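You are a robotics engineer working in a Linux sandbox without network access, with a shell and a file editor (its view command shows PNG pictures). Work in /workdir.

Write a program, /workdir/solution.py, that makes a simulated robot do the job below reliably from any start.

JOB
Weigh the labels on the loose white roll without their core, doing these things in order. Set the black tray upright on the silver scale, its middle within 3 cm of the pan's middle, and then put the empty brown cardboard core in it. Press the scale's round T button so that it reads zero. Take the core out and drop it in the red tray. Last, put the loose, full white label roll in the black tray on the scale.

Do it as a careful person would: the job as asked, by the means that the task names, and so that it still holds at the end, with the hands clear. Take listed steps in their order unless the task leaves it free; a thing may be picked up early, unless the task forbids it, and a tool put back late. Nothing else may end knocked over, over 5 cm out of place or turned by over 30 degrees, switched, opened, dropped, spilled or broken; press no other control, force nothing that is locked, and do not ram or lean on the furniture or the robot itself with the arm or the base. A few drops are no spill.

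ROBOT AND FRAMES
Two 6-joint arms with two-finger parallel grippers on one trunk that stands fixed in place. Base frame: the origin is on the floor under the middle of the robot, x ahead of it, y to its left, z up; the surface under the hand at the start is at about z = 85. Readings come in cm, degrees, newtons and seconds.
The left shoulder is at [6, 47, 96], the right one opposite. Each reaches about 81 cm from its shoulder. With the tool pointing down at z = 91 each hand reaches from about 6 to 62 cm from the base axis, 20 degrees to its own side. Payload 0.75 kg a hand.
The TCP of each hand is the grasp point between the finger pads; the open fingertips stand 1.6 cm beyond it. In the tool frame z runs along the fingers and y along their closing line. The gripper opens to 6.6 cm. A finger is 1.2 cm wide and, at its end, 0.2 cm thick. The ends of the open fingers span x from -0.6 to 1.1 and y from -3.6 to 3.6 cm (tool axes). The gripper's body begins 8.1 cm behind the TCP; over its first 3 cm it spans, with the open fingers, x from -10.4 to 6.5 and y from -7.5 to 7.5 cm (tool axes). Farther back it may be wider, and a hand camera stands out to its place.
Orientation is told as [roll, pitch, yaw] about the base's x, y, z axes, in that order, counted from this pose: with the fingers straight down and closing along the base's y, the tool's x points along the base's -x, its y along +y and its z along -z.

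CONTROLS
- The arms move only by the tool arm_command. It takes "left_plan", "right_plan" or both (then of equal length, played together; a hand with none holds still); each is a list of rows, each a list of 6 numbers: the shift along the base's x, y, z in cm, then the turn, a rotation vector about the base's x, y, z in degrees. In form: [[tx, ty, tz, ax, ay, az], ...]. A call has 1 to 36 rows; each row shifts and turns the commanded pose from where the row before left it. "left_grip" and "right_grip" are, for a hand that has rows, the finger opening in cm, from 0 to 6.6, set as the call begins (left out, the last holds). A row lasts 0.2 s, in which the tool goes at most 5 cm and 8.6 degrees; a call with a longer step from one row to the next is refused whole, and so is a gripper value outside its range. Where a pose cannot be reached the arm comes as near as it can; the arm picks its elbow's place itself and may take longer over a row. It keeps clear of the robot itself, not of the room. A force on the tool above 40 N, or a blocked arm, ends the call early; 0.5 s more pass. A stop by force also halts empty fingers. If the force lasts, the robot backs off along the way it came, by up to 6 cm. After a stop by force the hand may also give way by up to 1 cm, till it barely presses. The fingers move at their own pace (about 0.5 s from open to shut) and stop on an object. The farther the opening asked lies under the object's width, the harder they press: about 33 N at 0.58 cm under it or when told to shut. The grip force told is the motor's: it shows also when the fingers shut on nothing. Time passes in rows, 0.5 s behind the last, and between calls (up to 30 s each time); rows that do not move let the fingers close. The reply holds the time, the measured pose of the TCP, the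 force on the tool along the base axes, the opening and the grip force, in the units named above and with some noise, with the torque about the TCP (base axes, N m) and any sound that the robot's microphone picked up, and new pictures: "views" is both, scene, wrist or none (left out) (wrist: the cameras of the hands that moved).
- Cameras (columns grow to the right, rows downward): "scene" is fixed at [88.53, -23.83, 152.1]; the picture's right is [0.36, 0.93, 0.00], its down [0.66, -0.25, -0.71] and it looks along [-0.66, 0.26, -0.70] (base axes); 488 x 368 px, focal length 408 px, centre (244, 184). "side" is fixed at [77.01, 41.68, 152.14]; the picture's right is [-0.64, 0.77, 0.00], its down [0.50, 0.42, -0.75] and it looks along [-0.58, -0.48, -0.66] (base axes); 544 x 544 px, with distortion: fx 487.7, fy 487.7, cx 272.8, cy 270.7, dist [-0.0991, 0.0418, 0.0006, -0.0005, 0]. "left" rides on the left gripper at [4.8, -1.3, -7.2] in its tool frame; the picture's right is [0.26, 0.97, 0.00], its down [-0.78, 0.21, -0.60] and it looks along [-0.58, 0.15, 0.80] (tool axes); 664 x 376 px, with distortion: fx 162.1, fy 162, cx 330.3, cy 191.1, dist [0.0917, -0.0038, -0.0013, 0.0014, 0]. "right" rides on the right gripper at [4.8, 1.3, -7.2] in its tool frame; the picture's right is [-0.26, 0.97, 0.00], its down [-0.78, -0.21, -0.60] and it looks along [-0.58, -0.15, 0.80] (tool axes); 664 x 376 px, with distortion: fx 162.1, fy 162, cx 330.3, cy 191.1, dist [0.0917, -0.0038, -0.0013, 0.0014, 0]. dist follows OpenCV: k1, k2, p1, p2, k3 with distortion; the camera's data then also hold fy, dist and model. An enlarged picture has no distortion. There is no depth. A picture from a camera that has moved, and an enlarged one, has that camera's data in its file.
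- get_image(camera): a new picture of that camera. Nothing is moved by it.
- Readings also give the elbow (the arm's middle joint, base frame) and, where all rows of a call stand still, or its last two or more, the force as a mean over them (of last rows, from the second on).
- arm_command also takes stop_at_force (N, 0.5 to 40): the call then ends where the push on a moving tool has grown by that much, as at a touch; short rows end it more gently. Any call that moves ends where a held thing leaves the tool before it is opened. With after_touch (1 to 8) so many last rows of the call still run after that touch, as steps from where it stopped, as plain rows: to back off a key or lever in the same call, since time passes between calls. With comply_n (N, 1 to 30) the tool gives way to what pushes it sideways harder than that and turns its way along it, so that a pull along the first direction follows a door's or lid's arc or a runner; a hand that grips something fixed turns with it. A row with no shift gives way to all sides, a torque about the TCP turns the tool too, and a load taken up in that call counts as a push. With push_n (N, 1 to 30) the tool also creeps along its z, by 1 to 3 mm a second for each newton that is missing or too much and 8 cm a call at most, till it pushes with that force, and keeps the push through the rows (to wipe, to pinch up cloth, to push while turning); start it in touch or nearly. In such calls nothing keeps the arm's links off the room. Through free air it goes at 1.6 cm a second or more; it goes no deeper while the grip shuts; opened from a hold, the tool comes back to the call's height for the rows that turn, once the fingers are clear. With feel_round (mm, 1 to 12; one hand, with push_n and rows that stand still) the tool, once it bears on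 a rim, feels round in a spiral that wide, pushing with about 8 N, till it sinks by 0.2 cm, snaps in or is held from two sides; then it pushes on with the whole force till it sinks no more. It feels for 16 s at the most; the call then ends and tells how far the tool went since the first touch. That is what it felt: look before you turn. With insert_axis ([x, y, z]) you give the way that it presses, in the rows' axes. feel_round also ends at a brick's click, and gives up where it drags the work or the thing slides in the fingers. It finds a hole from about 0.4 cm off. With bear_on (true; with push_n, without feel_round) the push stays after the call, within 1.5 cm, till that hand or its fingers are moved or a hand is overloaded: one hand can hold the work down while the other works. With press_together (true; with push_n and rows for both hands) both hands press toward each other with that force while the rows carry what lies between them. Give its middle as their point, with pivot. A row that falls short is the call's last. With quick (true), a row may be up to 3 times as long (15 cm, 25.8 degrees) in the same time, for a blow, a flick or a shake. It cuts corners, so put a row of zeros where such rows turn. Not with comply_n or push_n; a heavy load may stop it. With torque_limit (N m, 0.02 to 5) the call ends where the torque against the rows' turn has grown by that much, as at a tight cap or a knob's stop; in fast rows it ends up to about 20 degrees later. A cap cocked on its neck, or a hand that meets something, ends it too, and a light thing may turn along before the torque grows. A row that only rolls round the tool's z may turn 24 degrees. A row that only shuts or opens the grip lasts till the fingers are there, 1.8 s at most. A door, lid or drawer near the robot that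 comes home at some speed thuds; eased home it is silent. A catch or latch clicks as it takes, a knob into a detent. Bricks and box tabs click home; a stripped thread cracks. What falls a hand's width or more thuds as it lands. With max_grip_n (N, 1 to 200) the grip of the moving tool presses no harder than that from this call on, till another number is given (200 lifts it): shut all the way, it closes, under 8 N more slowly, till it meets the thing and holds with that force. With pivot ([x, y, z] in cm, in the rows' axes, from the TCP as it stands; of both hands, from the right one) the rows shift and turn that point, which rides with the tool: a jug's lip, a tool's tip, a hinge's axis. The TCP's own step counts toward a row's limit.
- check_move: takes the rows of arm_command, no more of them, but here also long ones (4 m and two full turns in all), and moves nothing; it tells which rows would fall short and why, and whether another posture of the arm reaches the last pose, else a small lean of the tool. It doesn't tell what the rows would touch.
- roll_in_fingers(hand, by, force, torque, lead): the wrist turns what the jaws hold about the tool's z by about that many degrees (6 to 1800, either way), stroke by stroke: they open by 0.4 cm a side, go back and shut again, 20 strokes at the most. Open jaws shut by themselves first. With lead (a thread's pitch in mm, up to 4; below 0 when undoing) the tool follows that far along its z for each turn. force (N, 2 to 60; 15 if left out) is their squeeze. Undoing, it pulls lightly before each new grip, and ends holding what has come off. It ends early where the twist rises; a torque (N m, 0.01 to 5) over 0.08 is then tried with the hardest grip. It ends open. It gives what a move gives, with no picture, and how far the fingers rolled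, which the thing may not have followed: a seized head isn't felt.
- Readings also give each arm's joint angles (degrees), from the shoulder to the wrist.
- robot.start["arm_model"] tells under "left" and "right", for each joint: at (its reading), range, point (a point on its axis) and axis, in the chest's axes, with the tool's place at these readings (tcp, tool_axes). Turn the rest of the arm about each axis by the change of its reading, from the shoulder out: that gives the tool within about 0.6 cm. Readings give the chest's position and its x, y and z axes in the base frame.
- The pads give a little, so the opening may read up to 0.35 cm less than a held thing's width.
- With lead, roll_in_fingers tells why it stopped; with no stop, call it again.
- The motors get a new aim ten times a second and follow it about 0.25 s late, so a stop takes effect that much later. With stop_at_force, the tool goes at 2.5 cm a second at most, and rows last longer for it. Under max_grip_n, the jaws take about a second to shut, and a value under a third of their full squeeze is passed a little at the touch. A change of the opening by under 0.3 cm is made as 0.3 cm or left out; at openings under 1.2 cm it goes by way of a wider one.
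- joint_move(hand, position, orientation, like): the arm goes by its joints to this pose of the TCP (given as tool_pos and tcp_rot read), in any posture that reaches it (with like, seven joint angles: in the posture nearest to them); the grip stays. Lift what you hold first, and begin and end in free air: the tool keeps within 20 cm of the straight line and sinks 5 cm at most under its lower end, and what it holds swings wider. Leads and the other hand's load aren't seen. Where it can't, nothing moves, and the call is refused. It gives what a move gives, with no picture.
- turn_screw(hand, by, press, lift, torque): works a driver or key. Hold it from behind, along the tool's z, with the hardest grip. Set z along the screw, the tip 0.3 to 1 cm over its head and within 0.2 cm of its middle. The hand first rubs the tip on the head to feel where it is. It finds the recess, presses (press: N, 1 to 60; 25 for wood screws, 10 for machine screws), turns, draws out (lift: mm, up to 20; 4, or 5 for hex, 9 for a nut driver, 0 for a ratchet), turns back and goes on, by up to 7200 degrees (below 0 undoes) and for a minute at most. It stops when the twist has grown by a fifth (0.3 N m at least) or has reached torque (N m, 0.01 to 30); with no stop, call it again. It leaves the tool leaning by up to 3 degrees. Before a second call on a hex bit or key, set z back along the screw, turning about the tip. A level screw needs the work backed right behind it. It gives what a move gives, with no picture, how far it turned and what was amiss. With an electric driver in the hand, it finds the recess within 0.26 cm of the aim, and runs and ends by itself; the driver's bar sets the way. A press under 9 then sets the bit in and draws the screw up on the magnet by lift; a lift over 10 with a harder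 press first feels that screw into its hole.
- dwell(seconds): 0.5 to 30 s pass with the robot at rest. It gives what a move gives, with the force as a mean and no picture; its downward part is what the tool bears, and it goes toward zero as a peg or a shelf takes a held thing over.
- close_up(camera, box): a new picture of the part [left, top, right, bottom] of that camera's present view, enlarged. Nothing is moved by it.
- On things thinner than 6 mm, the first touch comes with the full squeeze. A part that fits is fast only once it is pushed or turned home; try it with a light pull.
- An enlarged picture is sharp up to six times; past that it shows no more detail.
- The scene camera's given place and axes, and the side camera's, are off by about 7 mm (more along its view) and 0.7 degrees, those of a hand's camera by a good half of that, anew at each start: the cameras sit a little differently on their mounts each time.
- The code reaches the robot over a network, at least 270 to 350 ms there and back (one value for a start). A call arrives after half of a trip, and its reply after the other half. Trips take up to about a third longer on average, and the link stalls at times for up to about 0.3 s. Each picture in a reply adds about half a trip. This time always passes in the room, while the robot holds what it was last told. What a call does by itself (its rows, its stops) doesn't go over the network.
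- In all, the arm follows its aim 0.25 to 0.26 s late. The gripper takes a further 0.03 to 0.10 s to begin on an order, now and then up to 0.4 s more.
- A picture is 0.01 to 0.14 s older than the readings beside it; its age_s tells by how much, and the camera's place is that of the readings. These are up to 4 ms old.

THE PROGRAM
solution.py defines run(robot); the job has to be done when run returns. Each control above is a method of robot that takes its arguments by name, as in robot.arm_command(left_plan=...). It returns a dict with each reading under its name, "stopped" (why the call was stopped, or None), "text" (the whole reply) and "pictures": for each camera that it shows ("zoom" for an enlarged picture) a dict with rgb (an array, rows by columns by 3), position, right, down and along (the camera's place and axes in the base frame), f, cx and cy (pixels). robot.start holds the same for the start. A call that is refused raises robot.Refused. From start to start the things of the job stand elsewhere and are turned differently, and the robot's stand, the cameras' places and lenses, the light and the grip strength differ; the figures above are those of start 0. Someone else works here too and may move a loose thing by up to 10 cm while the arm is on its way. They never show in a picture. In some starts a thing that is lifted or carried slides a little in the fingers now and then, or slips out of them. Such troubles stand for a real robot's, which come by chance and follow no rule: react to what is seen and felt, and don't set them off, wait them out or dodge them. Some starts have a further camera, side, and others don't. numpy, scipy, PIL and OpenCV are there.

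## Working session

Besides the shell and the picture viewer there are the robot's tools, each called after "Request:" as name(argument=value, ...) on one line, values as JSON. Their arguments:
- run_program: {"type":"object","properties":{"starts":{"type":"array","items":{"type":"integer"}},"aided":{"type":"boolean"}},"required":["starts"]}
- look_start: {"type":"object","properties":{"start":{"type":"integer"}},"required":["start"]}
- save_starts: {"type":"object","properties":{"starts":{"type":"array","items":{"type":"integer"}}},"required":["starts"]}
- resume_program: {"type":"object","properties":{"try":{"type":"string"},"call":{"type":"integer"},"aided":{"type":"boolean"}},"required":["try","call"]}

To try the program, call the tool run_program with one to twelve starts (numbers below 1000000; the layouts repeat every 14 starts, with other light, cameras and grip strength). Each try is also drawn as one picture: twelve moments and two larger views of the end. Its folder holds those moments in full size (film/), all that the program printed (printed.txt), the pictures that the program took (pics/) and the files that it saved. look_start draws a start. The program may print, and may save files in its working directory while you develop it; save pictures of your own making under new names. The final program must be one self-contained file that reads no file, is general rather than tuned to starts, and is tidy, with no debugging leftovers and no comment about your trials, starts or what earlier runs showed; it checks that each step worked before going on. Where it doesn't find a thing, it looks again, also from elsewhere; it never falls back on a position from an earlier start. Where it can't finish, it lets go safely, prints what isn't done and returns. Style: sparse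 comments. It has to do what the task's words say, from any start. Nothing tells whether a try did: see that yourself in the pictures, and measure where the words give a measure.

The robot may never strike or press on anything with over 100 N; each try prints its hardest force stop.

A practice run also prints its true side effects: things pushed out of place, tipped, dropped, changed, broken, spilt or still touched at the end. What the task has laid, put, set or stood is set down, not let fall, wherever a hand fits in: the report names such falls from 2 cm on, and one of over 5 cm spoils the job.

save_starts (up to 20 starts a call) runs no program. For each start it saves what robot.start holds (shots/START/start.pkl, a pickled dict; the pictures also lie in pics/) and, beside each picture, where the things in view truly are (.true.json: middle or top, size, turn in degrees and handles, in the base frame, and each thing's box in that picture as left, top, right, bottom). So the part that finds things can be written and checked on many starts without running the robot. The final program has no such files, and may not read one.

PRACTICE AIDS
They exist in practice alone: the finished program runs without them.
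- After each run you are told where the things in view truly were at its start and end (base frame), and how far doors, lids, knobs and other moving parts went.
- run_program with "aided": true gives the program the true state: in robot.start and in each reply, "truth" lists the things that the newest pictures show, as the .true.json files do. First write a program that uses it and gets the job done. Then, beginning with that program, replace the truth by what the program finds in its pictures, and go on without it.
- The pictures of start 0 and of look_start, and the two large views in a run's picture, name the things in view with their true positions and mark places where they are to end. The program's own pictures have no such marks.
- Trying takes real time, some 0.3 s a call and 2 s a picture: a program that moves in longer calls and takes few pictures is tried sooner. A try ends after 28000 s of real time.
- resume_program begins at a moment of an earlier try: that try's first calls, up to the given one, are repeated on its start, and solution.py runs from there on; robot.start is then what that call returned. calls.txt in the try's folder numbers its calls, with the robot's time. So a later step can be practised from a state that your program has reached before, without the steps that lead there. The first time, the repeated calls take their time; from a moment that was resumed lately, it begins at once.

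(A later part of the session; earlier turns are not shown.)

```bash
cd /workdir; ls; cat build.sh; wc -l src/*.py; cat src/a_vision.py
```

```text
aided1.py
an.py
build.sh
core.py
dv.py
ed.py
fing.py
lg.py
mont.py
pics
plot.py
runs
shots
solution.py
src
src_bak1
start0
t1.py
t10.py
t11.py
t2.py
t3.py
t4.py
t5.py
t6.py
t7.py
t8.py
t9.py
tp.py
truth.py
tv.py
v
#!/bin/bash
cd /workdir
cat src/a_vision.py src/b_motion.py src/c_bench.py src/d_job.py > core.py
if [ "$1" = final ]; then cp core.py solution.py
elif [ "$1" = drop ]; then (cat core.py; echo "DROP_STEPS, DROP_SEED = ($2,), ${3:-0}"; cat src/y_drop.py src/z_debug.py) > solution.py
else cat core.py src/z_debug.py > solution.py; fi
python3 -c "import solution" && wc -l solution.py
  360 src/a_vision.py
  142 src/b_motion.py
  178 src/c_bench.py
  272 src/d_job.py
   22 src/y_drop.py
   62 src/z_debug.py
 1036 total
"""Tare a scale with a tray and an empty core, then weigh the full label roll in that tray.

Lengths are in cm and angles in degrees.
"""
from collections import namedtuple
from dataclasses import dataclass, field

import cv2
import numpy as np
from scipy.spatial.transform import Rotation

TABLE = 85.0
TRAY_FLOOR = 0.35
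WALL = 0.25
UP = np.array([0.0, 0.0, 1.0])
BENCH = (np.array([14.0, -46.0]), np.array([70.0, 46.0]))


# Geometry

def turn(axes, angles):
    return Rotation.from_euler(axes, angles, degrees=True).as_matrix()


def heading(angle):
    return np.array([np.cos(np.radians(angle)), np.sin(np.radians(angle)), 0.0])


def bearing(vector):
    return np.degrees(np.arctan2(vector[1], vector[0]))


def wrap(angle, period=360.0):
    return (angle + period / 2) % period - period / 2


def apart(a, b):
    return float(np.linalg.norm((a - b)[:2]))


def ramp(value, low, high):
    return np.clip((value - low) / (high - low), 0, 1)


@dataclass
class Pose:
    p: np.ndarray
    R: np.ndarray = field(default_factory=lambda: np.eye(3))

    def __matmul__(self, other):
        return Pose(self.apply(other.p), self.R @ other.R)

    def apply(self, points):
        return points @ self.R.T + self.p

    def inverse(self):
        return Pose(-self.p @ self.R, self.R.T)

    def shifted(self, shift):
        return Pose(self.p + shift, self.R)

    def stepped(self, step):
        return Pose(self.p + step[:3], Rotation.from_rotvec(step[3:], degrees=True).as_matrix() @ self.R)

    def step_to(self, other):
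        return np.r_[other.p - self.p, Rotation.from_matrix(other.R @ self.R.T).as_rotvec(degrees=True)]

    @property
    def yaw(self):
        return bearing(self.R[:, 0])

    @property
    def tilt(self):
        return np.degrees(np.arccos(min(1.0, abs(self.R[2, 2]))))


def loop(half_x, half_y, radius, z=0.0, centre=(0.0, 0.0)):
    """A rounded rectangle."""
    angles = np.radians(np.arange(5, 360, 10))
    rays = np.c_[np.cos(angles), np.sin(angles)]
    points = rays * radius + np.sign(rays) * [half_x - radius, half_y - radius] + centre
    return np.c_[points, np.full(len(points), z)]


def ring(radius, z, centre=(0.0, 0.0)):
    return loop(radius, radius, radius, z, centre)


def cylinder(radius, half_height):
    return np.vstack([ring(radius, half_height), ring(radius, -half_height)])


def finger(side, opening, length):
    """Corners, in the tool frame, of the wedge that ends a finger."""
    return np.array([[x, side * (opening / 2 + y), 1.6 - up] for up in (0, length)
                     for x in (-0.25 - 0.17 * up, 0.73 + 0.2 * up) for y in (0, 0.22 + 0.43 * up)])


@dataclass(eq=False)
class Shape:
    """A thing's half sizes and its convex contours, each with the colour that is stronger inside it."""
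    name: str
    half: tuple
    corner: float
    contours: list
    yaws: range = range(1)
    tilts: tuple = ()
    hollow: bool = False

    @property
    def body(self):
        return np.vstack([loop(*self.half[:2], self.corner, side * self.half[2]) for side in (-1, 1)])

    def beyond(self, pose, points):
        """How far points lie outside the footprint; negative within it."""
        q = np.abs((points - pose.p) @ turn('z', pose.yaw))[..., :2] - self.half[:2] + self.corner
        return np.linalg.norm(np.maximum(q, 0), axis=-1) + np.minimum(q.max(axis=-1), 0) - self.corner

    def distance(self, pose, points):
        across, above = self.beyond(pose, points), points[..., 2] - pose.p[2] - self.half[2]
        if self.hollow:
            across = np.maximum(across, -across - WALL)
        return np.hypot(np.maximum(across, 0), np.maximum(above, 0)) + np.minimum(np.maximum(across, above), 0)


BUTTON = np.array([-8.6, -5.5, 1.2])
DISPLAY = np.array([-8.6, 0.0, 0.95])
DISPLAY_HALF = np.array([1.22, 3.0])
PAN = np.array([1.8, 0.0, 0.9])
TRAY_HULL = np.vstack([loop(5.5, 4.0, 0.8, 1.0), loop(5.35, 3.85, 0.8, -0.95)])

TRAY = Shape('black tray', (5.5, 4.0, 1.1), 0.8, [(TRAY_HULL, 'dark')], range(0, 180, 10), (12,), hollow=True)
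BIN = Shape('red tray', (5.5, 4.0, 1.1), 0.8, [(TRAY_HULL, 'red')], range(0, 180, 10), hollow=True)
CORE = Shape('core', (1.39, 1.39, 1.3), 1.39, [(cylinder(1.39, 1.3), 'brown')], tilts=(40, 85))
ROLL = Shape('label roll', (2.4, 2.4, 1.3), 2.4, [(ring(2.4, 1.3), 'cream'), (ring(1.25, 1.3), 'dark')], tilts=(25,))
SCALE = Shape('scale', (11.0, 8.5, 0.9), 2.0,
              [(ring(0.9, 1.1, BUTTON[:2]), 'dark'), (loop(*DISPLAY_HALF, 0.02, DISPLAY[2], DISPLAY[:2]), 'green')],
              range(-90, 91, 6))


# Pictures

class View:
    """A picture with its camera, as colour maps relative to the white of the bench."""

    def __init__(self, picture, white=None, shift=0.0):
        self.eye = picture['position'] + shift
        self.axes = np.array([picture['right'], picture['down'], picture['along']])
        self.focal = np.array([picture['f'], picture.get('fy', picture['f'])])
        self.centre = np.array([picture['cx'], picture['cy']])
        self.dist = picture.get('dist', np.zeros(5))
        rgb = cv2.GaussianBlur(picture['rgb'].astype(np.float32), (0, 0), 0.7)
        self.size = np.array(rgb.shape[1::-1])
        if white is None:
            grey = rgb.mean(axis=2)
            white = np.median(rgb[grey > 0.6 * np.percentile(grey, 97)], axis=0)
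        self.white = white
        r, g, b = cv2.split(rgb / white + 0.02)
        light, warm, yellow = (r + g + b) / 3, np.log(r / g), np.log(g / b)
        chroma, hue = np.hypot(warm, yellow), np.degrees(np.arctan2(yellow, warm))
        self.maps = {
            'light': light,
            'chroma': chroma,
            'dark': -2 * np.log(light),
            'brown': ramp(chroma, 0.16, 0.3) * ramp(np.abs(hue - 52), 20, 10),
            'red': ramp(warm - yellow, 0.15, 0.6),
            'cream': np.clip((g - b) / 0.13, -0.3, 1.3) * ramp(light, 0.35, 0.6),
            'green': np.clip(6 * (yellow - warm), -0.5, 1.5),
            'open': np.ones_like(light),
        }

    def flat(self, points):
        local = (points - self.eye) @ self.axes.T
        return local[..., :2] / np.maximum(local[..., 2:], 0.3 * np.linalg.norm(local, axis=-1, keepdims=True))

    def project(self, points):
        x, y = np.moveaxis(self.flat(points), -1, 0)
        k1, k2, p1, p2, k3 = self.dist
        rr = x * x + y * y
        gain = 1 + rr * (k1 + rr * (k2 + rr * k3))
        bent = [x * gain + 2 * p1 * x * y + p2 * (rr + 2 * x * x), y * gain + p1 * (rr + 2 * y * y) + 2 * p2 * x * y]
        return np.stack(bent, axis=-1) * self.focal + self.centre

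    def sample(self, colour, pixels):
        return cv2.remap(self.maps[colour], pixels.astype(np.float32), None, cv2.INTER_LINEAR)

    def grain(self, points):
        """Pixels to the centimetre at these points."""
        return self.focal[0] / np.maximum((points - self.eye) @ self.axes[2], 2.0)

    def at_height(self, point, z):
        return self.eye + (point - self.eye) * (z - self.eye[2]) / (point[2] - self.eye[2])

    def outline(self, points, spacing):
        """Evenly spaced points on the silhouette of a convex body, and their outward normals in the picture."""
        hull = points[cv2.convexHull(self.flat(points).astype(np.float32), returnPoints=False)[:, 0]]
        hull = np.vstack([hull, hull[:1]])
        arc = np.r_[0, np.cumsum(np.linalg.norm(np.diff(hull, axis=0), axis=1))]
        stops = np.arange(spacing / 2, arc[-1], spacing)
        before, rim, after = (np.stack([np.interp((stops + d) % arc[-1], arc, c) for c in hull.T], axis=1)
                              for d in (-0.05, 0, 0.05))
        along = self.project(after) - self.project(before)
        along /= np.linalg.norm(along, axis=1, keepdims=True) + 1e-9
        return rim, along[:, ::-1] * [1, -1]

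    def silhouette(self, points, grow=0):
        mask = np.zeros(self.size[::-1], np.uint8)
        corners = np.clip(self.project(self.outline(points, 0.3)[0]), -5000, 5000).round().astype(np.int32)
        cv2.fillPoly(mask, [corners], 1)
        return cv2.dilate(mask, np.ones((2 * grow + 1,) * 2, np.uint8)) > 0

    def hide(self, points, grow=2):
        self.maps['open'][self.silhouette(points, grow)] = 0


def grid(area, cell):
    low, high = area
    return np.stack(np.meshgrid(*(np.arange(a, b, cell) for a, b in zip(low, high)), indexing='ij'), axis=-1)


def raised(ground, z):
    return np.dstack([ground, np.full(ground.shape[:2], z)])


def outline_scores(view, shape, ground, z, cell):
    """For each yaw, how well the shape's outlines match the picture as redrawn from above."""
    layers = []
    for points, colour in shape.contours:
        pixels = [view.project(raised(ground, z + level)) for level in {points[:, 2].min(), points[:, 2].max()}]
        seen = np.min([view.sample('open', p) for p in pixels], axis=0) > 0.99
        footprint = cv2.GaussianBlur(np.min([view.sample(colour, p) for p in pixels], axis=0), (0, 0), 1.0)
        slope = np.array(np.gradient(footprint, cell)) * cv2.erode(seen.astype(np.uint8), np.ones((5, 5), np.uint8))
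        layers.append((points[:36], (slope / np.hypot(np.hypot(*slope), 0.35)).astype(np.float32)))
    for yaw in shape.yaws:
        score = 0
        for points, slope in layers:
            rim = (points @ turn('z', yaw).T)[:, :2] / cell
            sides = np.roll(rim, -1, axis=0) - rim
            half = int(np.abs(rim).max()) + 2
            cells = (rim[:, None] + np.linspace(0, 1, 60)[:, None] * sides[:, None]).round().astype(int) + half
            inward = sides[:, ::-1] * [-1, 1] / np.linalg.norm(sides, axis=1).sum() / 60
            kernel = np.zeros((2 * half + 1, 2 * half + 1, 2), np.float32)
            np.add.at(kernel, (cells[..., 0], cells[..., 1]), inward[:, None])
            score += sum(cv2.filter2D(slope[k], -1, kernel[..., k], borderType=cv2.BORDER_CONSTANT) for k in (0, 1))
        yield score / len(layers)


def blob_scores(view, shape, ground, z, cell):
    """How much the shape's colour stands out in a spot of its size, whichever way up it lies."""
    colour = view.sample(shape.contours[0][1], view.project(raised(ground, z)))
    spot, around = (cv2.GaussianBlur(colour, (0, 0), k * shape.half[0] / cell) for k in (0.6, 2.2))
    yield 1.5 * (spot - around)


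def search(view, shape, z, area, count=3, cell=0.25):
    """The likeliest level poses of a shape with its middle at height z."""
    ground = grid(area, cell)
    scores = np.array(list((blob_scores if shape is CORE else outline_scores)(view, shape, ground, z, cell)))
    best, found = scores.max(axis=0), []
    while len(found) < count and best.max() > 0.25:
        i, j = np.unravel_index(best.argmax(), best.shape)
        found.append((best[i, j], Pose(np.r_[ground[i, j], z], turn('z', shape.yaws[scores[:, i, j].argmax()]))))
        best[np.linalg.norm(ground - ground[i, j], axis=2) < 3] = 0
    return found


def edges(view, rim, normals, colour, reach):
    """Per rim point: the pixel offset of the strongest edge along its normal, whether that edge is clear,
    whether the colour also differs on a wider scale, and whether the point is in sight."""
    grain = view.grain(rim)[:, None]
    pitch = np.maximum(reach * grain, 2.5) / 20
    steps = np.arange(-30, 31)
    pixels = view.project(rim)[:, None] + (steps * pitch)[..., None] * normals[:, None]
    profile = view.sample(colour, pixels)
    width = int(np.clip(np.median(np.maximum(0.1 * grain, 1.5) / pitch), 1, 10))
    kernel = np.float32([[1] * width + [0] + [-1] * width]) / width
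    contrast = cv2.filter2D(profile, -1, kernel)[:, 10:-10]
    usable = cv2.erode(view.sample('open', pixels), np.ones((1, 2 * width + 1), np.uint8))[:, 10:-10] > 0.99
    pick = np.argmax(contrast * usable * (1 - 0.5 * (steps[10:-10] / 20) ** 2), axis=1)
    rows = np.arange(len(rim))
    near = np.clip(pick[:, None] + np.arange(-width, width + 1), 0, 40)
    peak = contrast[rows, pick]
    weight = np.maximum(contrast[rows[:, None], near] - 0.7 * peak[:, None], 1e-6)
    offset = ((near * weight).sum(axis=1) / weight.sum(axis=1) - 20) * pitch[:, 0]
    shown = usable[:, 20] & usable[rows, pick]
    return offset, shown & (peak > 0.22), profile @ -np.sign(steps) / 30 > 0.2, shown


def fit(view, shape, guess, spread, reach=0.8):
    """Fit a shape's contours to the picture. Spread is the doubt in (place, height, tilt, yaw).

    Returns the pose and the share of the contours that the picture confirms.
    """
    place, height, tilt, yaw = spread
    prior = 1 / np.array([place, place, height, tilt, tilt, yaw]) ** 2
    pose = guess
    for span in reach * np.array([1, 0.7, 0.5, 0.35, 0.25, 0.25]):
        parts = []
        for points, colour in shape.contours:
            rim, normals = view.outline(pose.apply(points), np.ptp(points[:, 0]) / 25 + 0.05)
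            parts.append((rim, normals, *edges(view, rim, normals, colour, span), np.full(len(rim), len(parts))))
        rim, normals, offset, clear, solid, shown, contour = map(np.concatenate, zip(*parts))
        if clear.sum() < 10:
            return guess, 0.0
        grain = view.grain(rim)
        local, pixels = pose.inverse().apply(rim), view.project(rim)
        jacobian = np.stack([((view.project(pose.stepped(0.01 * axis).apply(local)) - pixels) * normals).sum(axis=1)
                             for axis in np.eye(6)], axis=1) / 0.01 / grain[:, None]
        miss, step = offset / grain, np.zeros(6)
        for _ in range(5):
            weight = clear / (1 + ((miss - jacobian @ step) / (0.25 * span)) ** 2) ** 2 * 8 / len(rim) / 0.025 ** 2
            step = np.linalg.solve(jacobian.T @ (weight[:, None] * jacobian) + np.diag(prior),
                                   jacobian.T @ (weight * miss) - prior * guess.step_to(pose))
        pose = pose.stepped(step)
    agrees = clear & solid & (np.abs(miss - jacobian @ step) < np.maximum(0.1, 0.8 / grain))
    counted = np.maximum(np.bincount(contour, shown), 0.7 * np.bincount(contour))
    return pose, float(np.mean(np.bincount(contour, agrees) / counted))


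def best_of(fits):
    return max(fits, key=lambda found: found[1])


def standout(view, shape, pose):
    """How much more of its colour there is within a thing's silhouette than round it."""
    inner, near, far = (view.silhouette(pose.apply(shape.body * k)) & (view.maps['open'] > 0) for k in (0.85, 1.2, 1.6))
    colour = view.maps[shape.contours[0][1]]
    # The roll's hole is brown like the core, but it has cream labels round it.
    around = np.maximum(colour, view.maps['cream']) if shape is CORE else colour
    return colour[inner].sum() / max(inner.sum(), 1) - around[far & ~near].sum() / max((far & ~near).sum(), 1)


def match(view, shape, guess, spread, reach=0.8):
    """Like fit, but a thing may also lean, and one of a single colour has to stand out by it."""
    pose, share = fit(view, shape, guess, spread, reach)
    if share < 0.6 and shape.tilts:
        starts = [Pose(guess.p, turn('zyz', [guess.yaw - way, tilt, way]))
                  for tilt in shape.tilts for way in range(0, 360, 45)]
        tilted, confirmed = best_of(fit(view, shape, start, (*spread[:2], 20, 10), reach) for start in starts)
        pose, share = best_of([(pose, share), (tilted, 0.85 * confirmed)])
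    return pose, share * ramp(standout(view, shape, pose), 0.22, 0.55) if len(shape.contours) == 1 else share


def shows_zero(view, scale):
    """Whether the scale's display reads zero; None if it cannot be made out."""
    cell = 0.04
    up, along = np.meshgrid(*(np.arange(h - 0.15, 0.15 - h, -cell) for h in DISPLAY_HALF), indexing='ij')
    light = view.sample('light', view.project(scale.apply(DISPLAY + np.dstack([up, along, 0 * up]))))
    ink, paper = np.percentile(light, [3, 70])
    if ink > 0.7 * paper:
        return None
    contours, tree = cv2.findContours((light < (ink + paper) / 2).astype(np.uint8), cv2.RETR_CCOMP,
                                      cv2.CHAIN_APPROX_SIMPLE)
    boxes = np.array([cv2.boundingRect(contour) for contour in contours]) * cell
    parents = tree[0, :, 3]
    glyphs = sorted(np.flatnonzero((parents < 0) & (boxes[:, 3] > 0.9)), key=lambda k: boxes[k, 0])
    if len(glyphs) < 2:
        return None
    width, height = boxes[glyphs[0], 2:]
    return bool(len(glyphs) == 2 and width < height and np.any(boxes[parents == glyphs[0], 3] > 0.55 * height))
```

```bash
cd /workdir; cat src/b_motion.py src/c_bench.py
```

```text
# Arms

LINK, WRIST = 30.3, 20.0
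STILL = np.zeros(6)
DOWN = np.diag([-1.0, 1.0, -1.0])
PINCH = np.array([0.24, 0.0, 0.6])
TIP = np.array([0.5, 0.0, 1.6])
HAND_BODY = np.array([[6.5, y, -8.1] for y in (-3, 0, 3)] + [[2, y, -8.1] for y in (-7.5, 7.5)])


class Trouble(Exception):
    """A step did not go as planned; the hand has to withdraw and look again."""


def aimed(azimuth, lean):
    """Tool axes with the fingers pointing down and, by the lean, forward along the azimuth."""
    return turn('yz', [-lean, azimuth]) @ DOWN


def above(tool, rise):
    """The pose from which the tool comes down to this one, a little behind it."""
    return tool.shifted(rise * (UP - 0.8 * tool.R[:, 2] * [1, 1, 0]))


class Arm:
    """An arm and its camera. Moves lead the big joints by their sag and by the play that friction leaves in them."""

    def __init__(self, robot, name):
        self.robot, self.name, self.state = robot, name, robot.start
        self.shoulder = np.add(robot.start['arm_model'][name]['point'][1], robot.start['chest position'])
        self.side = np.sign(self.shoulder[1])
        self.slack = np.zeros(3)
        self.mount, self.white = np.zeros(3), None

    @property
    def pose(self):
        return Pose(np.array(self.state[f'{self.name}_tool_pos']),
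                    turn('xyz', self.state[f'{self.name}_tcp_rot']) @ DOWN)

    @property
    def gap(self):
        return self.state[f'{self.name}_finger_gap']

    def posture(self, tool):
        """The waist, shoulder and elbow angles for a tool pose, and the wrist's distance from the shoulder."""
        wrist = tool.p - WRIST * tool.R[:, 2] - self.shoulder
        span = np.linalg.norm(wrist)
        rise, fold = np.degrees([np.arcsin(wrist[2] / span), np.arccos(min(1.0, span / 2 / LINK))])
        return np.array([bearing(wrist), rise + fold, -2 * fold]), span

    def strain(self, tool):
        """A cost that grows toward full stretch, a straight or sharply bent wrist and a hand turned aside."""
        (waist, upper, elbow), span = self.posture(tool)
        bend = np.degrees(np.arccos(turn('yz', [-upper - elbow, waist])[:, 0] @ tool.R[:, 2]))
        if span > 2 * LINK - 0.5 or bend > 100:
            return np.inf
        azimuth = bearing(tool.R[:, 2])
        excess = [(span - 57) / 1.5, (22 - bend) / 7, (abs(azimuth) - 50) / 30, abs(wrap(azimuth - waist)) / 70]
        return np.sum(np.maximum(excess, 0) ** 2)

    def lead(self, tool):
        (waist, upper, _), _ = self.posture(tool)
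        across = heading(waist - 90)
        elbow = self.shoulder + LINK * turn('yz', [-upper, waist])[:, 0]
        twists = [np.r_[np.radians(np.cross(axis, tool.p - point)), axis]
                  for axis, point in ((UP, self.shoulder), (across, self.shoulder), (across, elbow))]
        reach = apart(tool.p, self.shoulder)
        play, sag = np.array([0.2, 0.3 + 0.044 * reach, 1.1]), np.array([0, 0.022 * reach, 0])
        return (0.4 * play * self.slack + sag) @ twists

    def send(self, rows, **options):
        for first in range(0, len(rows), 36):
            plan = np.array(rows[first:first + 36]).tolist()
            self.state = self.robot.arm_command(**{f'{self.name}_plan': plan}, **options)
            if self.state['stopped']:
                raise Trouble(self.state['stopped'])

    def move(self, *stops, pace=2.5):
        """Go straight from stop to stop, at so many centimetres a row."""
        tool, rows = self.pose, []
        for stop in stops:
            step = tool.step_to(stop)
            count = int(max(np.linalg.norm(step[:3]) / pace, np.linalg.norm(step[3:]) / 5)) + 1
            for _ in range(count):
                row, after = step / count - self.lead(tool), tool.stepped(step / count)
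                self.slack = np.clip(self.slack + (self.posture(after)[0] - self.posture(tool)[0]) / 0.15, -1, 1)
                tool = after
                row += self.lead(tool)
                parts = int(max(np.linalg.norm(row[:3]) / 4.8, np.linalg.norm(row[3:]) / 8.4)) + 1
                rows += [row / parts] * parts
        self.send(rows)

    def settle(self, tool, tolerance=0.25, pace=1.2):
        """Go to a pose and correct by the readings."""
        before = np.inf
        for _ in range(5):
            miss = self.pose.step_to(tool)
            off = np.linalg.norm(miss[:3])
            if off < tolerance and np.linalg.norm(miss[3:]) < 2:
                return
            if -miss[2] > max(0.8, 0.9 * before):
                break
            before = off
            self.move(tool, pace=pace)
        if np.linalg.norm(self.pose.p - tool.p) > tolerance + 0.5:
            raise Trouble(f'the {self.name} hand did not get where it was sent')

    def grip(self, opening, force=200):
        self.send([STILL] * (3 if opening else 7), **{f'{self.name}_grip': min(opening, 6.6)}, max_grip_n=force)

    def picture(self):
        self.send([STILL], views='wrist')
        return self.state['pictures'][self.name]

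    def view(self):
        view = View(self.picture(), self.white, self.pose.R @ self.mount)
        for side in (-1, 1):
            view.hide(self.pose.apply(finger(side, self.gap, 8)), 3)
        return view

    def calibrate(self):
        """Find how the camera sits on its mount, from the open fingertips in its picture."""
        view, tool = View(self.picture()), self.pose
        tips = Shape('fingertips', (), 0, [(finger(side, self.gap, 2.3), 'dark') for side in (-1, 1)])
        rim, normals = map(np.vstack, zip(*(view.outline(tool.apply(points), 0.25) for points, _ in tips.contours)))
        shifts = np.mgrid[-1.6:1.7:0.2, -1.6:1.7:0.2, -1.8:1.9:0.3].reshape(3, -1).T
        pixels = view.project(rim + shifts[:, None])
        contrast = np.clip(view.sample('dark', pixels - 2 * normals) - view.sample('dark', pixels + 2 * normals), -1, 1)
        seen, share = fit(view, tips, tool.shifted(shifts[contrast.mean(axis=1).argmax()]), (1, 1, 0.2, 0.2), 0.4)
        self.mount, self.white = (tool.p - seen.p) @ tool.R, view.white
        return share > 0.55

    def park(self):
        """Lift the hand clear and take it out of the fixed cameras' way."""
        if self.pose.p[2] < TABLE + 12:
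            self.move(above(self.pose, 3), pace=1.0)
            self.move(above(self.pose, 8))
        rest = Pose(np.array([24, 33 * self.side, TABLE + 19]), aimed(-20 * self.side, 5))
        if apart(self.pose.p, rest.p) > 2:
            self.move(rest, pace=3.5)


# Keeping track of the things

LOOKALIKE = {TRAY: BIN, CORE: ROLL}
LEVEL = (2, 0.05, 0.3, 10)
FREE = (2, 0.8, 5, 10)


def level(shape, pose):
    return Pose(pose.p, turn('z', pose.yaw if len(shape.yaws) > 1 else 0))


class Bench:
    """Where the things are, as the first fixed camera sees them; a hand reaches them at that place plus offset."""

    def __init__(self, robot, arms):
        self.robot, self.arms = robot, arms
        self.things, self.views, self.shifts = {}, {}, {}
        self.offset, self.misses = np.zeros(3), []
        self.cameras = [camera for camera in ('scene', 'side') if camera in robot.start['pictures']]

    def view(self, camera):
        if camera not in self.views:
            picture = self.robot.get_image(camera=camera)['pictures'][camera]
            self.views[camera] = View(picture, shift=self.shifts.get(camera, 0.0))
        return self.views[camera]

    def zoom(self, camera, shape, pose):
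        view, points = self.view(camera), pose.apply(np.vstack([points for points, _ in shape.contours]))
        pixels = view.project(points)
        margin = 2.5 * view.grain(points).mean()
        low, high = (np.clip(p, 0, view.size).astype(int) for p in (pixels.min(0) - margin, pixels.max(0) + margin))
        if np.any(high - low < 12):
            return view
        reply = self.robot.close_up(camera=camera, box=np.r_[low, high].tolist())
        return View(reply['pictures']['zoom'], view.white, self.shifts.get(camera, 0.0))

    def register(self):
        """Correct the fixed cameras' places by the red tray: its size gives their height, its place ties them."""
        for camera in self.cameras:
            view, height = self.view(camera), TABLE + BIN.half[2]
            for _, guess in search(view, BIN, height, BENCH, 1):
                seen, share = fit(self.zoom(camera, BIN, guess), BIN, guess, (5, 5, 0.5, 10))
                if share > 0.6:
                    self.things.setdefault(BIN, level(BIN, Pose(view.at_height(seen.p, height), seen.R)))
                    self.shifts[camera] = self.things[BIN].p - seen.p

    def floors(self, shape):
        """What a thing may stand on, from the top down, with the height of that surface."""
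        bases = {CORE: (TRAY, SCALE, BIN), ROLL: (TRAY, SCALE, BIN), TRAY: (SCALE,)}.get(shape, ())
        return [(base, self.things[base].p[2] + (TRAY_FLOOR - base.half[2] if base.hollow else base.half[2]))
                for base in bases if base in self.things]

    def floor(self, shape, point):
        return next((z for base, z in self.floors(shape) if base.beyond(self.things[base], point) < 0), TABLE)

    def rest(self, view, shape, pose):
        """Slide a sighting along its line of sight till it stands on something. It can lean only across an edge."""
        body = shape.body @ pose.R.T
        foot = body[body[:, 2] < body[:, 2].min() + 1e-6].mean(axis=0)
        for z in [z for _, z in self.floors(shape)] + [TABLE]:
            point = view.at_height(pose.p, z - foot[2])
            if self.floor(shape, point + foot) >= z:
                break
        on_edge = len({self.floor(shape, point + 1.1 * corner) for corner in body}) > 1
        if 0.1 < pose.tilt < (5 if on_edge else 70):
            return self.rest(view, shape, level(shape, pose))
        return Pose(point, pose.R)

    def candidates(self, view, shape):
        other = self.things.get(LOOKALIKE.get(shape))
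        for score, guess in search(view, shape, TABLE + shape.half[2], BENCH, 4):
            guess = self.rest(view, shape, guess)
            if score > 0.3 and (other is None or apart(guess.p, other.p) > 2.5):
                yield guess

    def sighting(self, view, shape, pose, share):
        """The pose at rest and the trust in it, which is less where a hand has looked in vain."""
        pose = self.rest(view, shape, pose)
        return pose, share * 0.8 ** sum(missed is shape and apart(point, pose.p) < 2 for missed, point in self.misses)

    def sightings(self, shape):
        known = self.things.get(shape, False)
        for camera in self.cameras:
            view = self.view(camera)
            for guess in sorted(self.candidates(view, shape), key=lambda new: known and apart(new.p, known.p) > 2):
                yield self.sighting(view, shape, *match(self.zoom(camera, shape, guess), shape, guess, LEVEL))

    def unmoved(self, shape):
        known = self.things.get(shape)
        for camera in self.cameras if known else ():
            pose, share = fit(self.view(camera), shape, known, LEVEL, 0.5)
            if share > 0.5 and apart(pose.p, known.p) < 0.4 and abs(known.step_to(pose)[5]) < 4:
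                return True
        return False

    def find(self, shape, least=0.42):
        """Bring a thing's place up to date by the fixed cameras; False if they do not show it."""
        if self.unmoved(shape):
            return True
        found, best = None, least
        for pose, share in self.sightings(shape):
            found, best = best_of([(found, best), (pose, share)])
            if best > 0.7:
                break
        if found:
            self.things[shape] = found
        return found is not None

    def hunt(self, shape):
        """Look for a thing with the hands' cameras, from several places."""
        for arm in self.arms:
            for x, y in ((30, 24), (38, 22), (34, 6), (40, 8)):
                arm.move(Pose(np.array([x, y * arm.side, TABLE + 19]), aimed(-10 * arm.side, 10)))
                view = arm.view()
                view.eye = view.eye - self.offset
                for guess in self.candidates(view, shape):
                    pose, share = self.sighting(view, shape, *match(view, shape, guess, (3, 1.5, 5, 10), 1.0))
                    if share > 0.6:
                        self.things[shape] = pose
                        arm.park()
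                        return True
            arm.park()
        return False

    def survey(self, *shapes):
        self.views.clear()
        for shape in shapes:
            if not (self.find(shape) or self.hunt(shape)):
                raise Trouble(f'the {shape.name} was not found')

    def moved(self, shape):
        """How far from its last place the fixed cameras now clearly show a thing."""
        before = self.things[shape]
        self.views.clear()
        self.find(shape, 0.6)
        return apart(self.things[shape].p, before.p)

    def forget(self, shape):
        self.misses.append((shape, self.things.pop(shape).p))

    def spot(self, view, shape, expected, doubt):
        """A thing's pose in a hand's picture, or None unless it lies within doubt of where it is expected."""
        fits = [match(view, shape, expected, FREE)]
        if fits[0][1] < 0.65 and doubt > 2:
            area = (expected.p[:2] - doubt - 12, expected.p[:2] + doubt + 12)
            for _, guess in search(view, shape, expected.p[2], area):
                if apart(guess.p, expected.p) < doubt + 1:
                    fits.append(match(view, shape, Pose(guess.p, expected.R), FREE, 1.0))
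        return best_of([(None, 0.5), *(found for found in fits if apart(found[0].p, expected.p) < doubt)])[0]

    def holds(self, container, shape):
        thing = self.things[shape]
        inside = container.beyond(self.things[container], thing.p) < 0.5 - shape.half[0]
        return inside and (shape is CORE or thing.tilt < 10)

    def crowding(self, points, but=None):
        """A cost for points that come near the known things."""
        gaps = [shape.distance(pose, points).min() for shape, pose in self.things.items() if shape is not but]
        return np.sum(np.maximum(1.3 - np.array(gaps), 0) ** 2) * 4

    def headroom(self, shape, point):
        """The height at which a carried thing's middle safely passes this point."""
        radius = np.hypot(*np.subtract(shape.half[:2], shape.corner)) + shape.corner
        tops = [pose.p[2] + other.half[2] - 0.5 * max(0, other.beyond(pose, point) - radius - 1.5)
                for other, pose in self.things.items() if other is not shape]
        return max(TABLE + 1, *tops) + 2 + shape.half[2]

    def display(self):
        """What the fixed cameras make of the display: zero, not zero or None."""
        for camera in self.cameras:
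            scale = self.things[SCALE]
            near = self.zoom(camera, SCALE, scale)
            zero = shows_zero(near, fit(near, SCALE, scale, LEVEL, 1.0)[0])
            if zero is not None:
                return zero
        return None
```

```bash
cd /workdir; cat src/d_job.py
```

```text
# The job

Grip = namedtuple('Grip', 'width opening force height')
GRIPS = {TRAY: Grip(WALL, 3.0, 200, 1.85), CORE: Grip(2.78, 4.5, 10, 2.05), ROLL: Grip(4.8, 6.6, 20, 2.0)}
PORCH = np.array([-13.0, 0.0, 0.0])
TRAY_MIDDLE = UP * (TRAY_FLOOR - TRAY.half[2])
STEPS = ['set the black tray on the scale', 'put the core in the black tray', 'zero the scale',
         'drop the core in the red tray', 'put the label roll in the black tray']
ATTEMPTS = 20


def grasps(shape):
    """Tool poses in a thing's frame, with their cost: trays are pinched by a wall, round things across."""
    for lean in (21, 28, 35, 42, 48):
        for azimuth in range(0, 360, 90) if shape.hollow else range(-90, 91, 15):
            for side in (-1, 1) if shape.hollow else (0,):
                axes = aimed(azimuth, lean)
                pinch = side * heading(azimuth + 90) * np.subtract(shape.half, WALL / 2)
                pinch[2] = GRIPS[shape].height - shape.half[2]
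                long_wall = shape.hollow and azimuth % 180 == 0
                yield Pose(pinch - axes @ PINCH, axes), ((lean - 21) / 18) ** 2 + 1.5 * long_wall


def as_gripped(shape, pose):
    """The hand follows the tray's tilt; all else is taken as if it stood level."""
    return pose if shape is TRAY else level(shape, pose)


def hand_points(opening):
    return np.vstack([finger(side, opening, length) for side in (-1, 1) for length in (1.2, 2.4)] + [HAND_BODY])


class Job:
    def __init__(self, robot):
        self.arms = [Arm(robot, name) for name in ('right', 'left')]
        self.bench = Bench(robot, self.arms)
        self.arm, self.load = self.arms[0], None
        self.tried, self.presses, self.tared = [], 0, False
        self.ready, self.step = False, 0

    def prepare(self):
        for arm in self.arms:
            arm.park()
            for x, y, azimuth in ((30, 38, 30), (30, 20, 0), (28, 10, -20)):
                if arm.calibrate():
                    break
                arm.move(Pose(np.array([x, y * arm.side, TABLE + 17]), aimed(azimuth * arm.side, 0)))
            arm.park()
        self.bench.register()
        self.ready = True

    def effort(self, arm, tool):
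        """The cost of a tool pose at the bench; it is higher where the same hand has tried the same before."""
        tries = sum(used is arm and np.linalg.norm(tool.step_to(pose) / [2, 2, 2, 20, 20, 20]) < 1
                    for used, pose in self.tried)
        return arm.strain(tool.shifted(self.bench.offset + 2 * UP)) + apart(tool.p, arm.shoulder) / 20 + tries

    def plan(self, shape, goal):
        """The arm, the grasp and the turn on the way that suit both ends best."""
        thing, grip = self.bench.things[shape], GRIPS[shape]
        taking, leaving = hand_points(grip.opening), hand_points(grip.width + 1)
        between = np.linspace(*(finger(side, grip.opening, 0)[0] for side in (-1, 1)), 20)
        lift = self.bench.offset + UP * (self.bench.headroom(shape, goal) - goal[2])
        best, choice = np.inf, None
        for arm in self.arms:
            for grasp, cost in grasps(shape):
                tool = as_gripped(shape, thing) @ grasp
                askew = np.sin(2 * np.arcsin(0.999 * tool.R[:, 1] @ thing.R[:, 2]))
                cost += self.effort(arm, tool) + 2 * askew ** 2
                if cost >= best:
                    continue
                cost += self.bench.crowding(tool.apply(taking), shape)
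                cost += 3 * self.bench.crowding(tool.apply(between), shape)
                for azimuth in range(-80, 81, 10):
                    twist = azimuth - bearing(tool.R[:, 2])
                    end = Pose(goal, turn('z', twist) @ level(shape, thing).R) @ grasp
                    total = cost + arm.strain(end.shifted(lift)) + (twist / 90) ** 2
                    if total < best:
                        total += self.bench.crowding(end.apply(leaving), shape)
                    if total < best:
                        best, choice = total, (arm, grasp, twist)
        if choice is None:
            raise Trouble(f'no hand can bring the {shape.name} to its place')
        return choice

    def home_in(self, shape, tool, rises):
        """Bring the tool down, look by look, toward a pose in a thing's frame; returns the thing as last seen."""
        arm, bench = self.arm, self.bench
        known = bench.things[shape]
        self.tried.append((arm, as_gripped(shape, known) @ tool))
        seen = known.shifted(bench.offset)
        arm.move(above(as_gripped(shape, seen) @ tool, 13))
        for rise, doubt in zip((6.5, 3.2, *rises), (5, 3, 1.5, 1)):
            seen = bench.spot(arm.view(), shape, Pose(seen.p, known.R) if shape is CORE else seen, doubt)
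            if seen is None:
                bench.forget(shape)
                raise Trouble(f'the {shape.name} is not where it was expected')
            if rise == rises[0] and bench.moved(shape) > 3:
                raise Trouble(f'the {shape.name} has been moved')
            arm.settle(above(as_gripped(shape, seen) @ tool, rise), 0.25 + 0.08 * rise)
        offset = seen.p - bench.things[shape].p
        # Only a thing that stands level on the expected surface tells how hand and camera differ.
        if known.tilt < 1 and offset[2] < bench.offset[2] + 1.4:
            bench.offset = offset
        return seen

    def holding(self):
        width = GRIPS[self.load[0]].width
        return 0.75 * width - 0.1 < self.arm.gap < width + 1.1

    def check_hold(self):
        if not self.holding():
            raise Trouble(f'the {self.load[0].name} is not in the fingers')

    def pick(self, shape, grasp):
        """Grip a thing; returns the pose in which it is to be carried."""
        arm, grip = self.arm, GRIPS[shape]
        arm.grip(grip.opening)
        seen = self.home_in(shape, grasp, (3, 0))
        seen = as_gripped(shape, self.bench.spot(arm.view(), shape, seen, 0.8) or seen)
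        arm.settle(seen @ grasp)
        self.load = (shape, seen.inverse() @ arm.pose)
        arm.grip(0, grip.force)
        self.check_hold()
        return (seen if seen.tilt < 7 else level(shape, seen)).shifted(-self.bench.offset)

    def route(self, shape, start, goal, twist):
        """Low over the other things, and on or off the scale by its front, where nothing stands."""
        scale, stops = self.bench.things[SCALE], [start.p, goal]
        if SCALE.beyond(scale, start.p) * SCALE.beyond(scale, goal) < 0:
            stops.insert(1, scale.apply(PORCH))
        arc = np.cumsum([0] + [apart(a, b) for a, b in zip(stops, stops[1:])])
        for part in np.linspace(0, 1, int(arc[-1] / 2) + 2):
            point = np.array([np.interp(part * arc[-1], arc, c) for c in np.transpose(stops)])
            point[2] = self.bench.headroom(shape, point)
            yield Pose(point, turn('z', twist * ramp(part, 0.2, 0.7)) @ start.R)

    def carry(self, start, goal, twist):
        """Take the load to above the goal; returns its pose there."""
        arm, (shape, grasp) = self.arm, self.load
        stops = list(self.route(shape, start, goal, twist))
        path = [stop.shifted(self.bench.offset) @ grasp for stop in stops]
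        arm.settle(path[0], 0.5)
        self.check_hold()
        arm.move(*path[1:], pace=2.2)
        arm.settle(path[-1], 0.5)
        self.check_hold()
        return stops[-1]

    def bring(self, shape, container, place):
        """Fetch a thing; returns the tool pose that puts its foot at a place in the container's frame."""
        bench, place = self.bench, place + UP * shape.half[2]
        self.arm, grasp, twist = self.plan(shape, bench.things[container].apply(place))
        held = self.pick(shape, grasp)
        arm, (_, grasp) = self.arm, self.load
        for _ in range(3):
            held, twist = self.carry(held, bench.things[container].apply(place), twist), 0
            if bench.moved(container) < 1.5:
                break
        else:
            raise Trouble(f'the {container.name} keeps moving')
        expected = bench.things[container].shifted(bench.offset)
        goal = expected.apply(place)
        if container.hollow:
            view = arm.view()
            view.hide((arm.pose @ grasp.inverse()).apply(cylinder(shape.half[0], shape.half[2])), 3)
            seen = level(container, bench.spot(view, container, expected, 1.8) or expected)
            goal[:2] = (goal + seen.apply(place))[:2] / 2
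        return Pose(goal, held.R) @ grasp

    def release(self, wider):
        self.load = None
        self.arm.grip(self.arm.gap + wider)

    def set_down(self, tool):
        arm, tool = self.arm, tool.shifted(-0.2 * UP)
        arm.move(tool, pace=0.7)
        if arm.pose.p[2] > tool.p[2] + 0.3:
            arm.move(tool, pace=0.5)
        self.release(2.0 if self.load[0].hollow else 1.0)

    def put(self, shape, container, place):
        tool = self.bring(shape, container, place)
        self.arm.settle(tool.shifted(2.6 * UP), 0.3)
        self.check_hold()
        self.set_down(tool)

    def discard(self):
        """Lower the core inside the red tray's rim, edge it toward the emptiest corner and let it fall there."""
        view, tray = self.bench.view(self.bench.cameras[0]), self.bench.things[BIN]

        def room(corner):
            floor = tray.apply(corner * [3.6, 2.1, 0] + ring(1.3, 0))
            return view.sample('red', view.project(floor)[None]).mean() + apart(floor[0], view.eye) / 40

        corner = max((np.array([x, y, 0]) for x in (-1, 1) for y in (-1, 1)), key=room)
        tool = self.bring(CORE, BIN, corner * [2.95, 1.5, 0] + 0.75 * UP)
        self.arm.settle(tool.shifted(1.3 * UP), 0.3)
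        self.check_hold()
        self.arm.move(tool, tool.shifted(0.6 * self.bench.things[BIN].R @ corner), pace=0.4)
        self.release(1.6)

    def tare(self):
        scale = self.bench.things[SCALE]
        tools = [Pose(BUTTON - aimed(azimuth, lean) @ TIP, aimed(azimuth, lean))
                 for azimuth in range(-60, 61, 15) for lean in (15, 20, 28)]

        def cost(choice):
            tool = scale @ choice[1]
            return self.effort(choice[0], tool) + tool.tilt / 15 + self.bench.crowding(tool.apply(HAND_BODY))

        self.arm, tool = min(((arm, tool) for arm in self.arms for tool in tools), key=cost)
        self.arm.grip(0)
        self.home_in(SCALE, tool, (2, 0.7))
        self.presses += 1
        self.arm.send([STILL] * 8, push_n=min(2 + 3 * self.presses, 12))

    def withdraw(self):
        """Set down whatever is still held, and park the hands."""
        arm = self.arm
        if self.load and self.holding():
            shape, grasp = self.load
            foot = (arm.pose @ grasp.inverse()).p - self.bench.offset - UP * shape.half[2]
            self.set_down(arm.pose.shifted(UP * (self.bench.floor(shape, foot) - foot[2])))
        elif self.load:
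            self.release(0.6)
        for arm in self.arms:
            arm.park()

    def progress(self):
        """The number of steps that the pictures show to be done."""
        bench = self.bench
        bench.survey(BIN, SCALE, TRAY, ROLL, CORE)
        if apart(bench.things[TRAY].p, bench.things[SCALE].apply(PAN)) > 2.2:
            return 0
        if not self.tared:
            if not bench.holds(TRAY, CORE):
                return 1
            zero = self.presses and bench.display()
            self.tared = self.presses > 1 if zero is None else zero
            if not self.tared:
                return 2
        if not bench.holds(BIN, CORE):
            return 3
        return 5 if bench.holds(TRAY, ROLL) else 4

    def advance(self):
        """Clear the hands away, look, and take the first step that is not done yet."""
        self.withdraw()
        if not self.ready:
            self.prepare()
        self.step = self.progress()
        actions = [lambda: self.put(TRAY, SCALE, PAN), lambda: self.put(CORE, TRAY, TRAY_MIDDLE), self.tare,
                   self.discard, lambda: self.put(ROLL, TRAY, TRAY_MIDDLE)]
        if self.step < len(STEPS):
            print('Next:', STEPS[self.step])
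            actions[self.step]()


def run(robot):
    job = Job(robot)
    for action in [job.advance] * ATTEMPTS + [job.withdraw] * 2:
        try:
            action()
        except (Trouble, robot.Refused) as trouble:
            print('Trouble:', trouble)
        if job.step == len(STEPS):
            print('Done: the scale shows the weight of the labels without their core.')
            return
    print('Not done:', '; '.join(STEPS[job.step:]))
```

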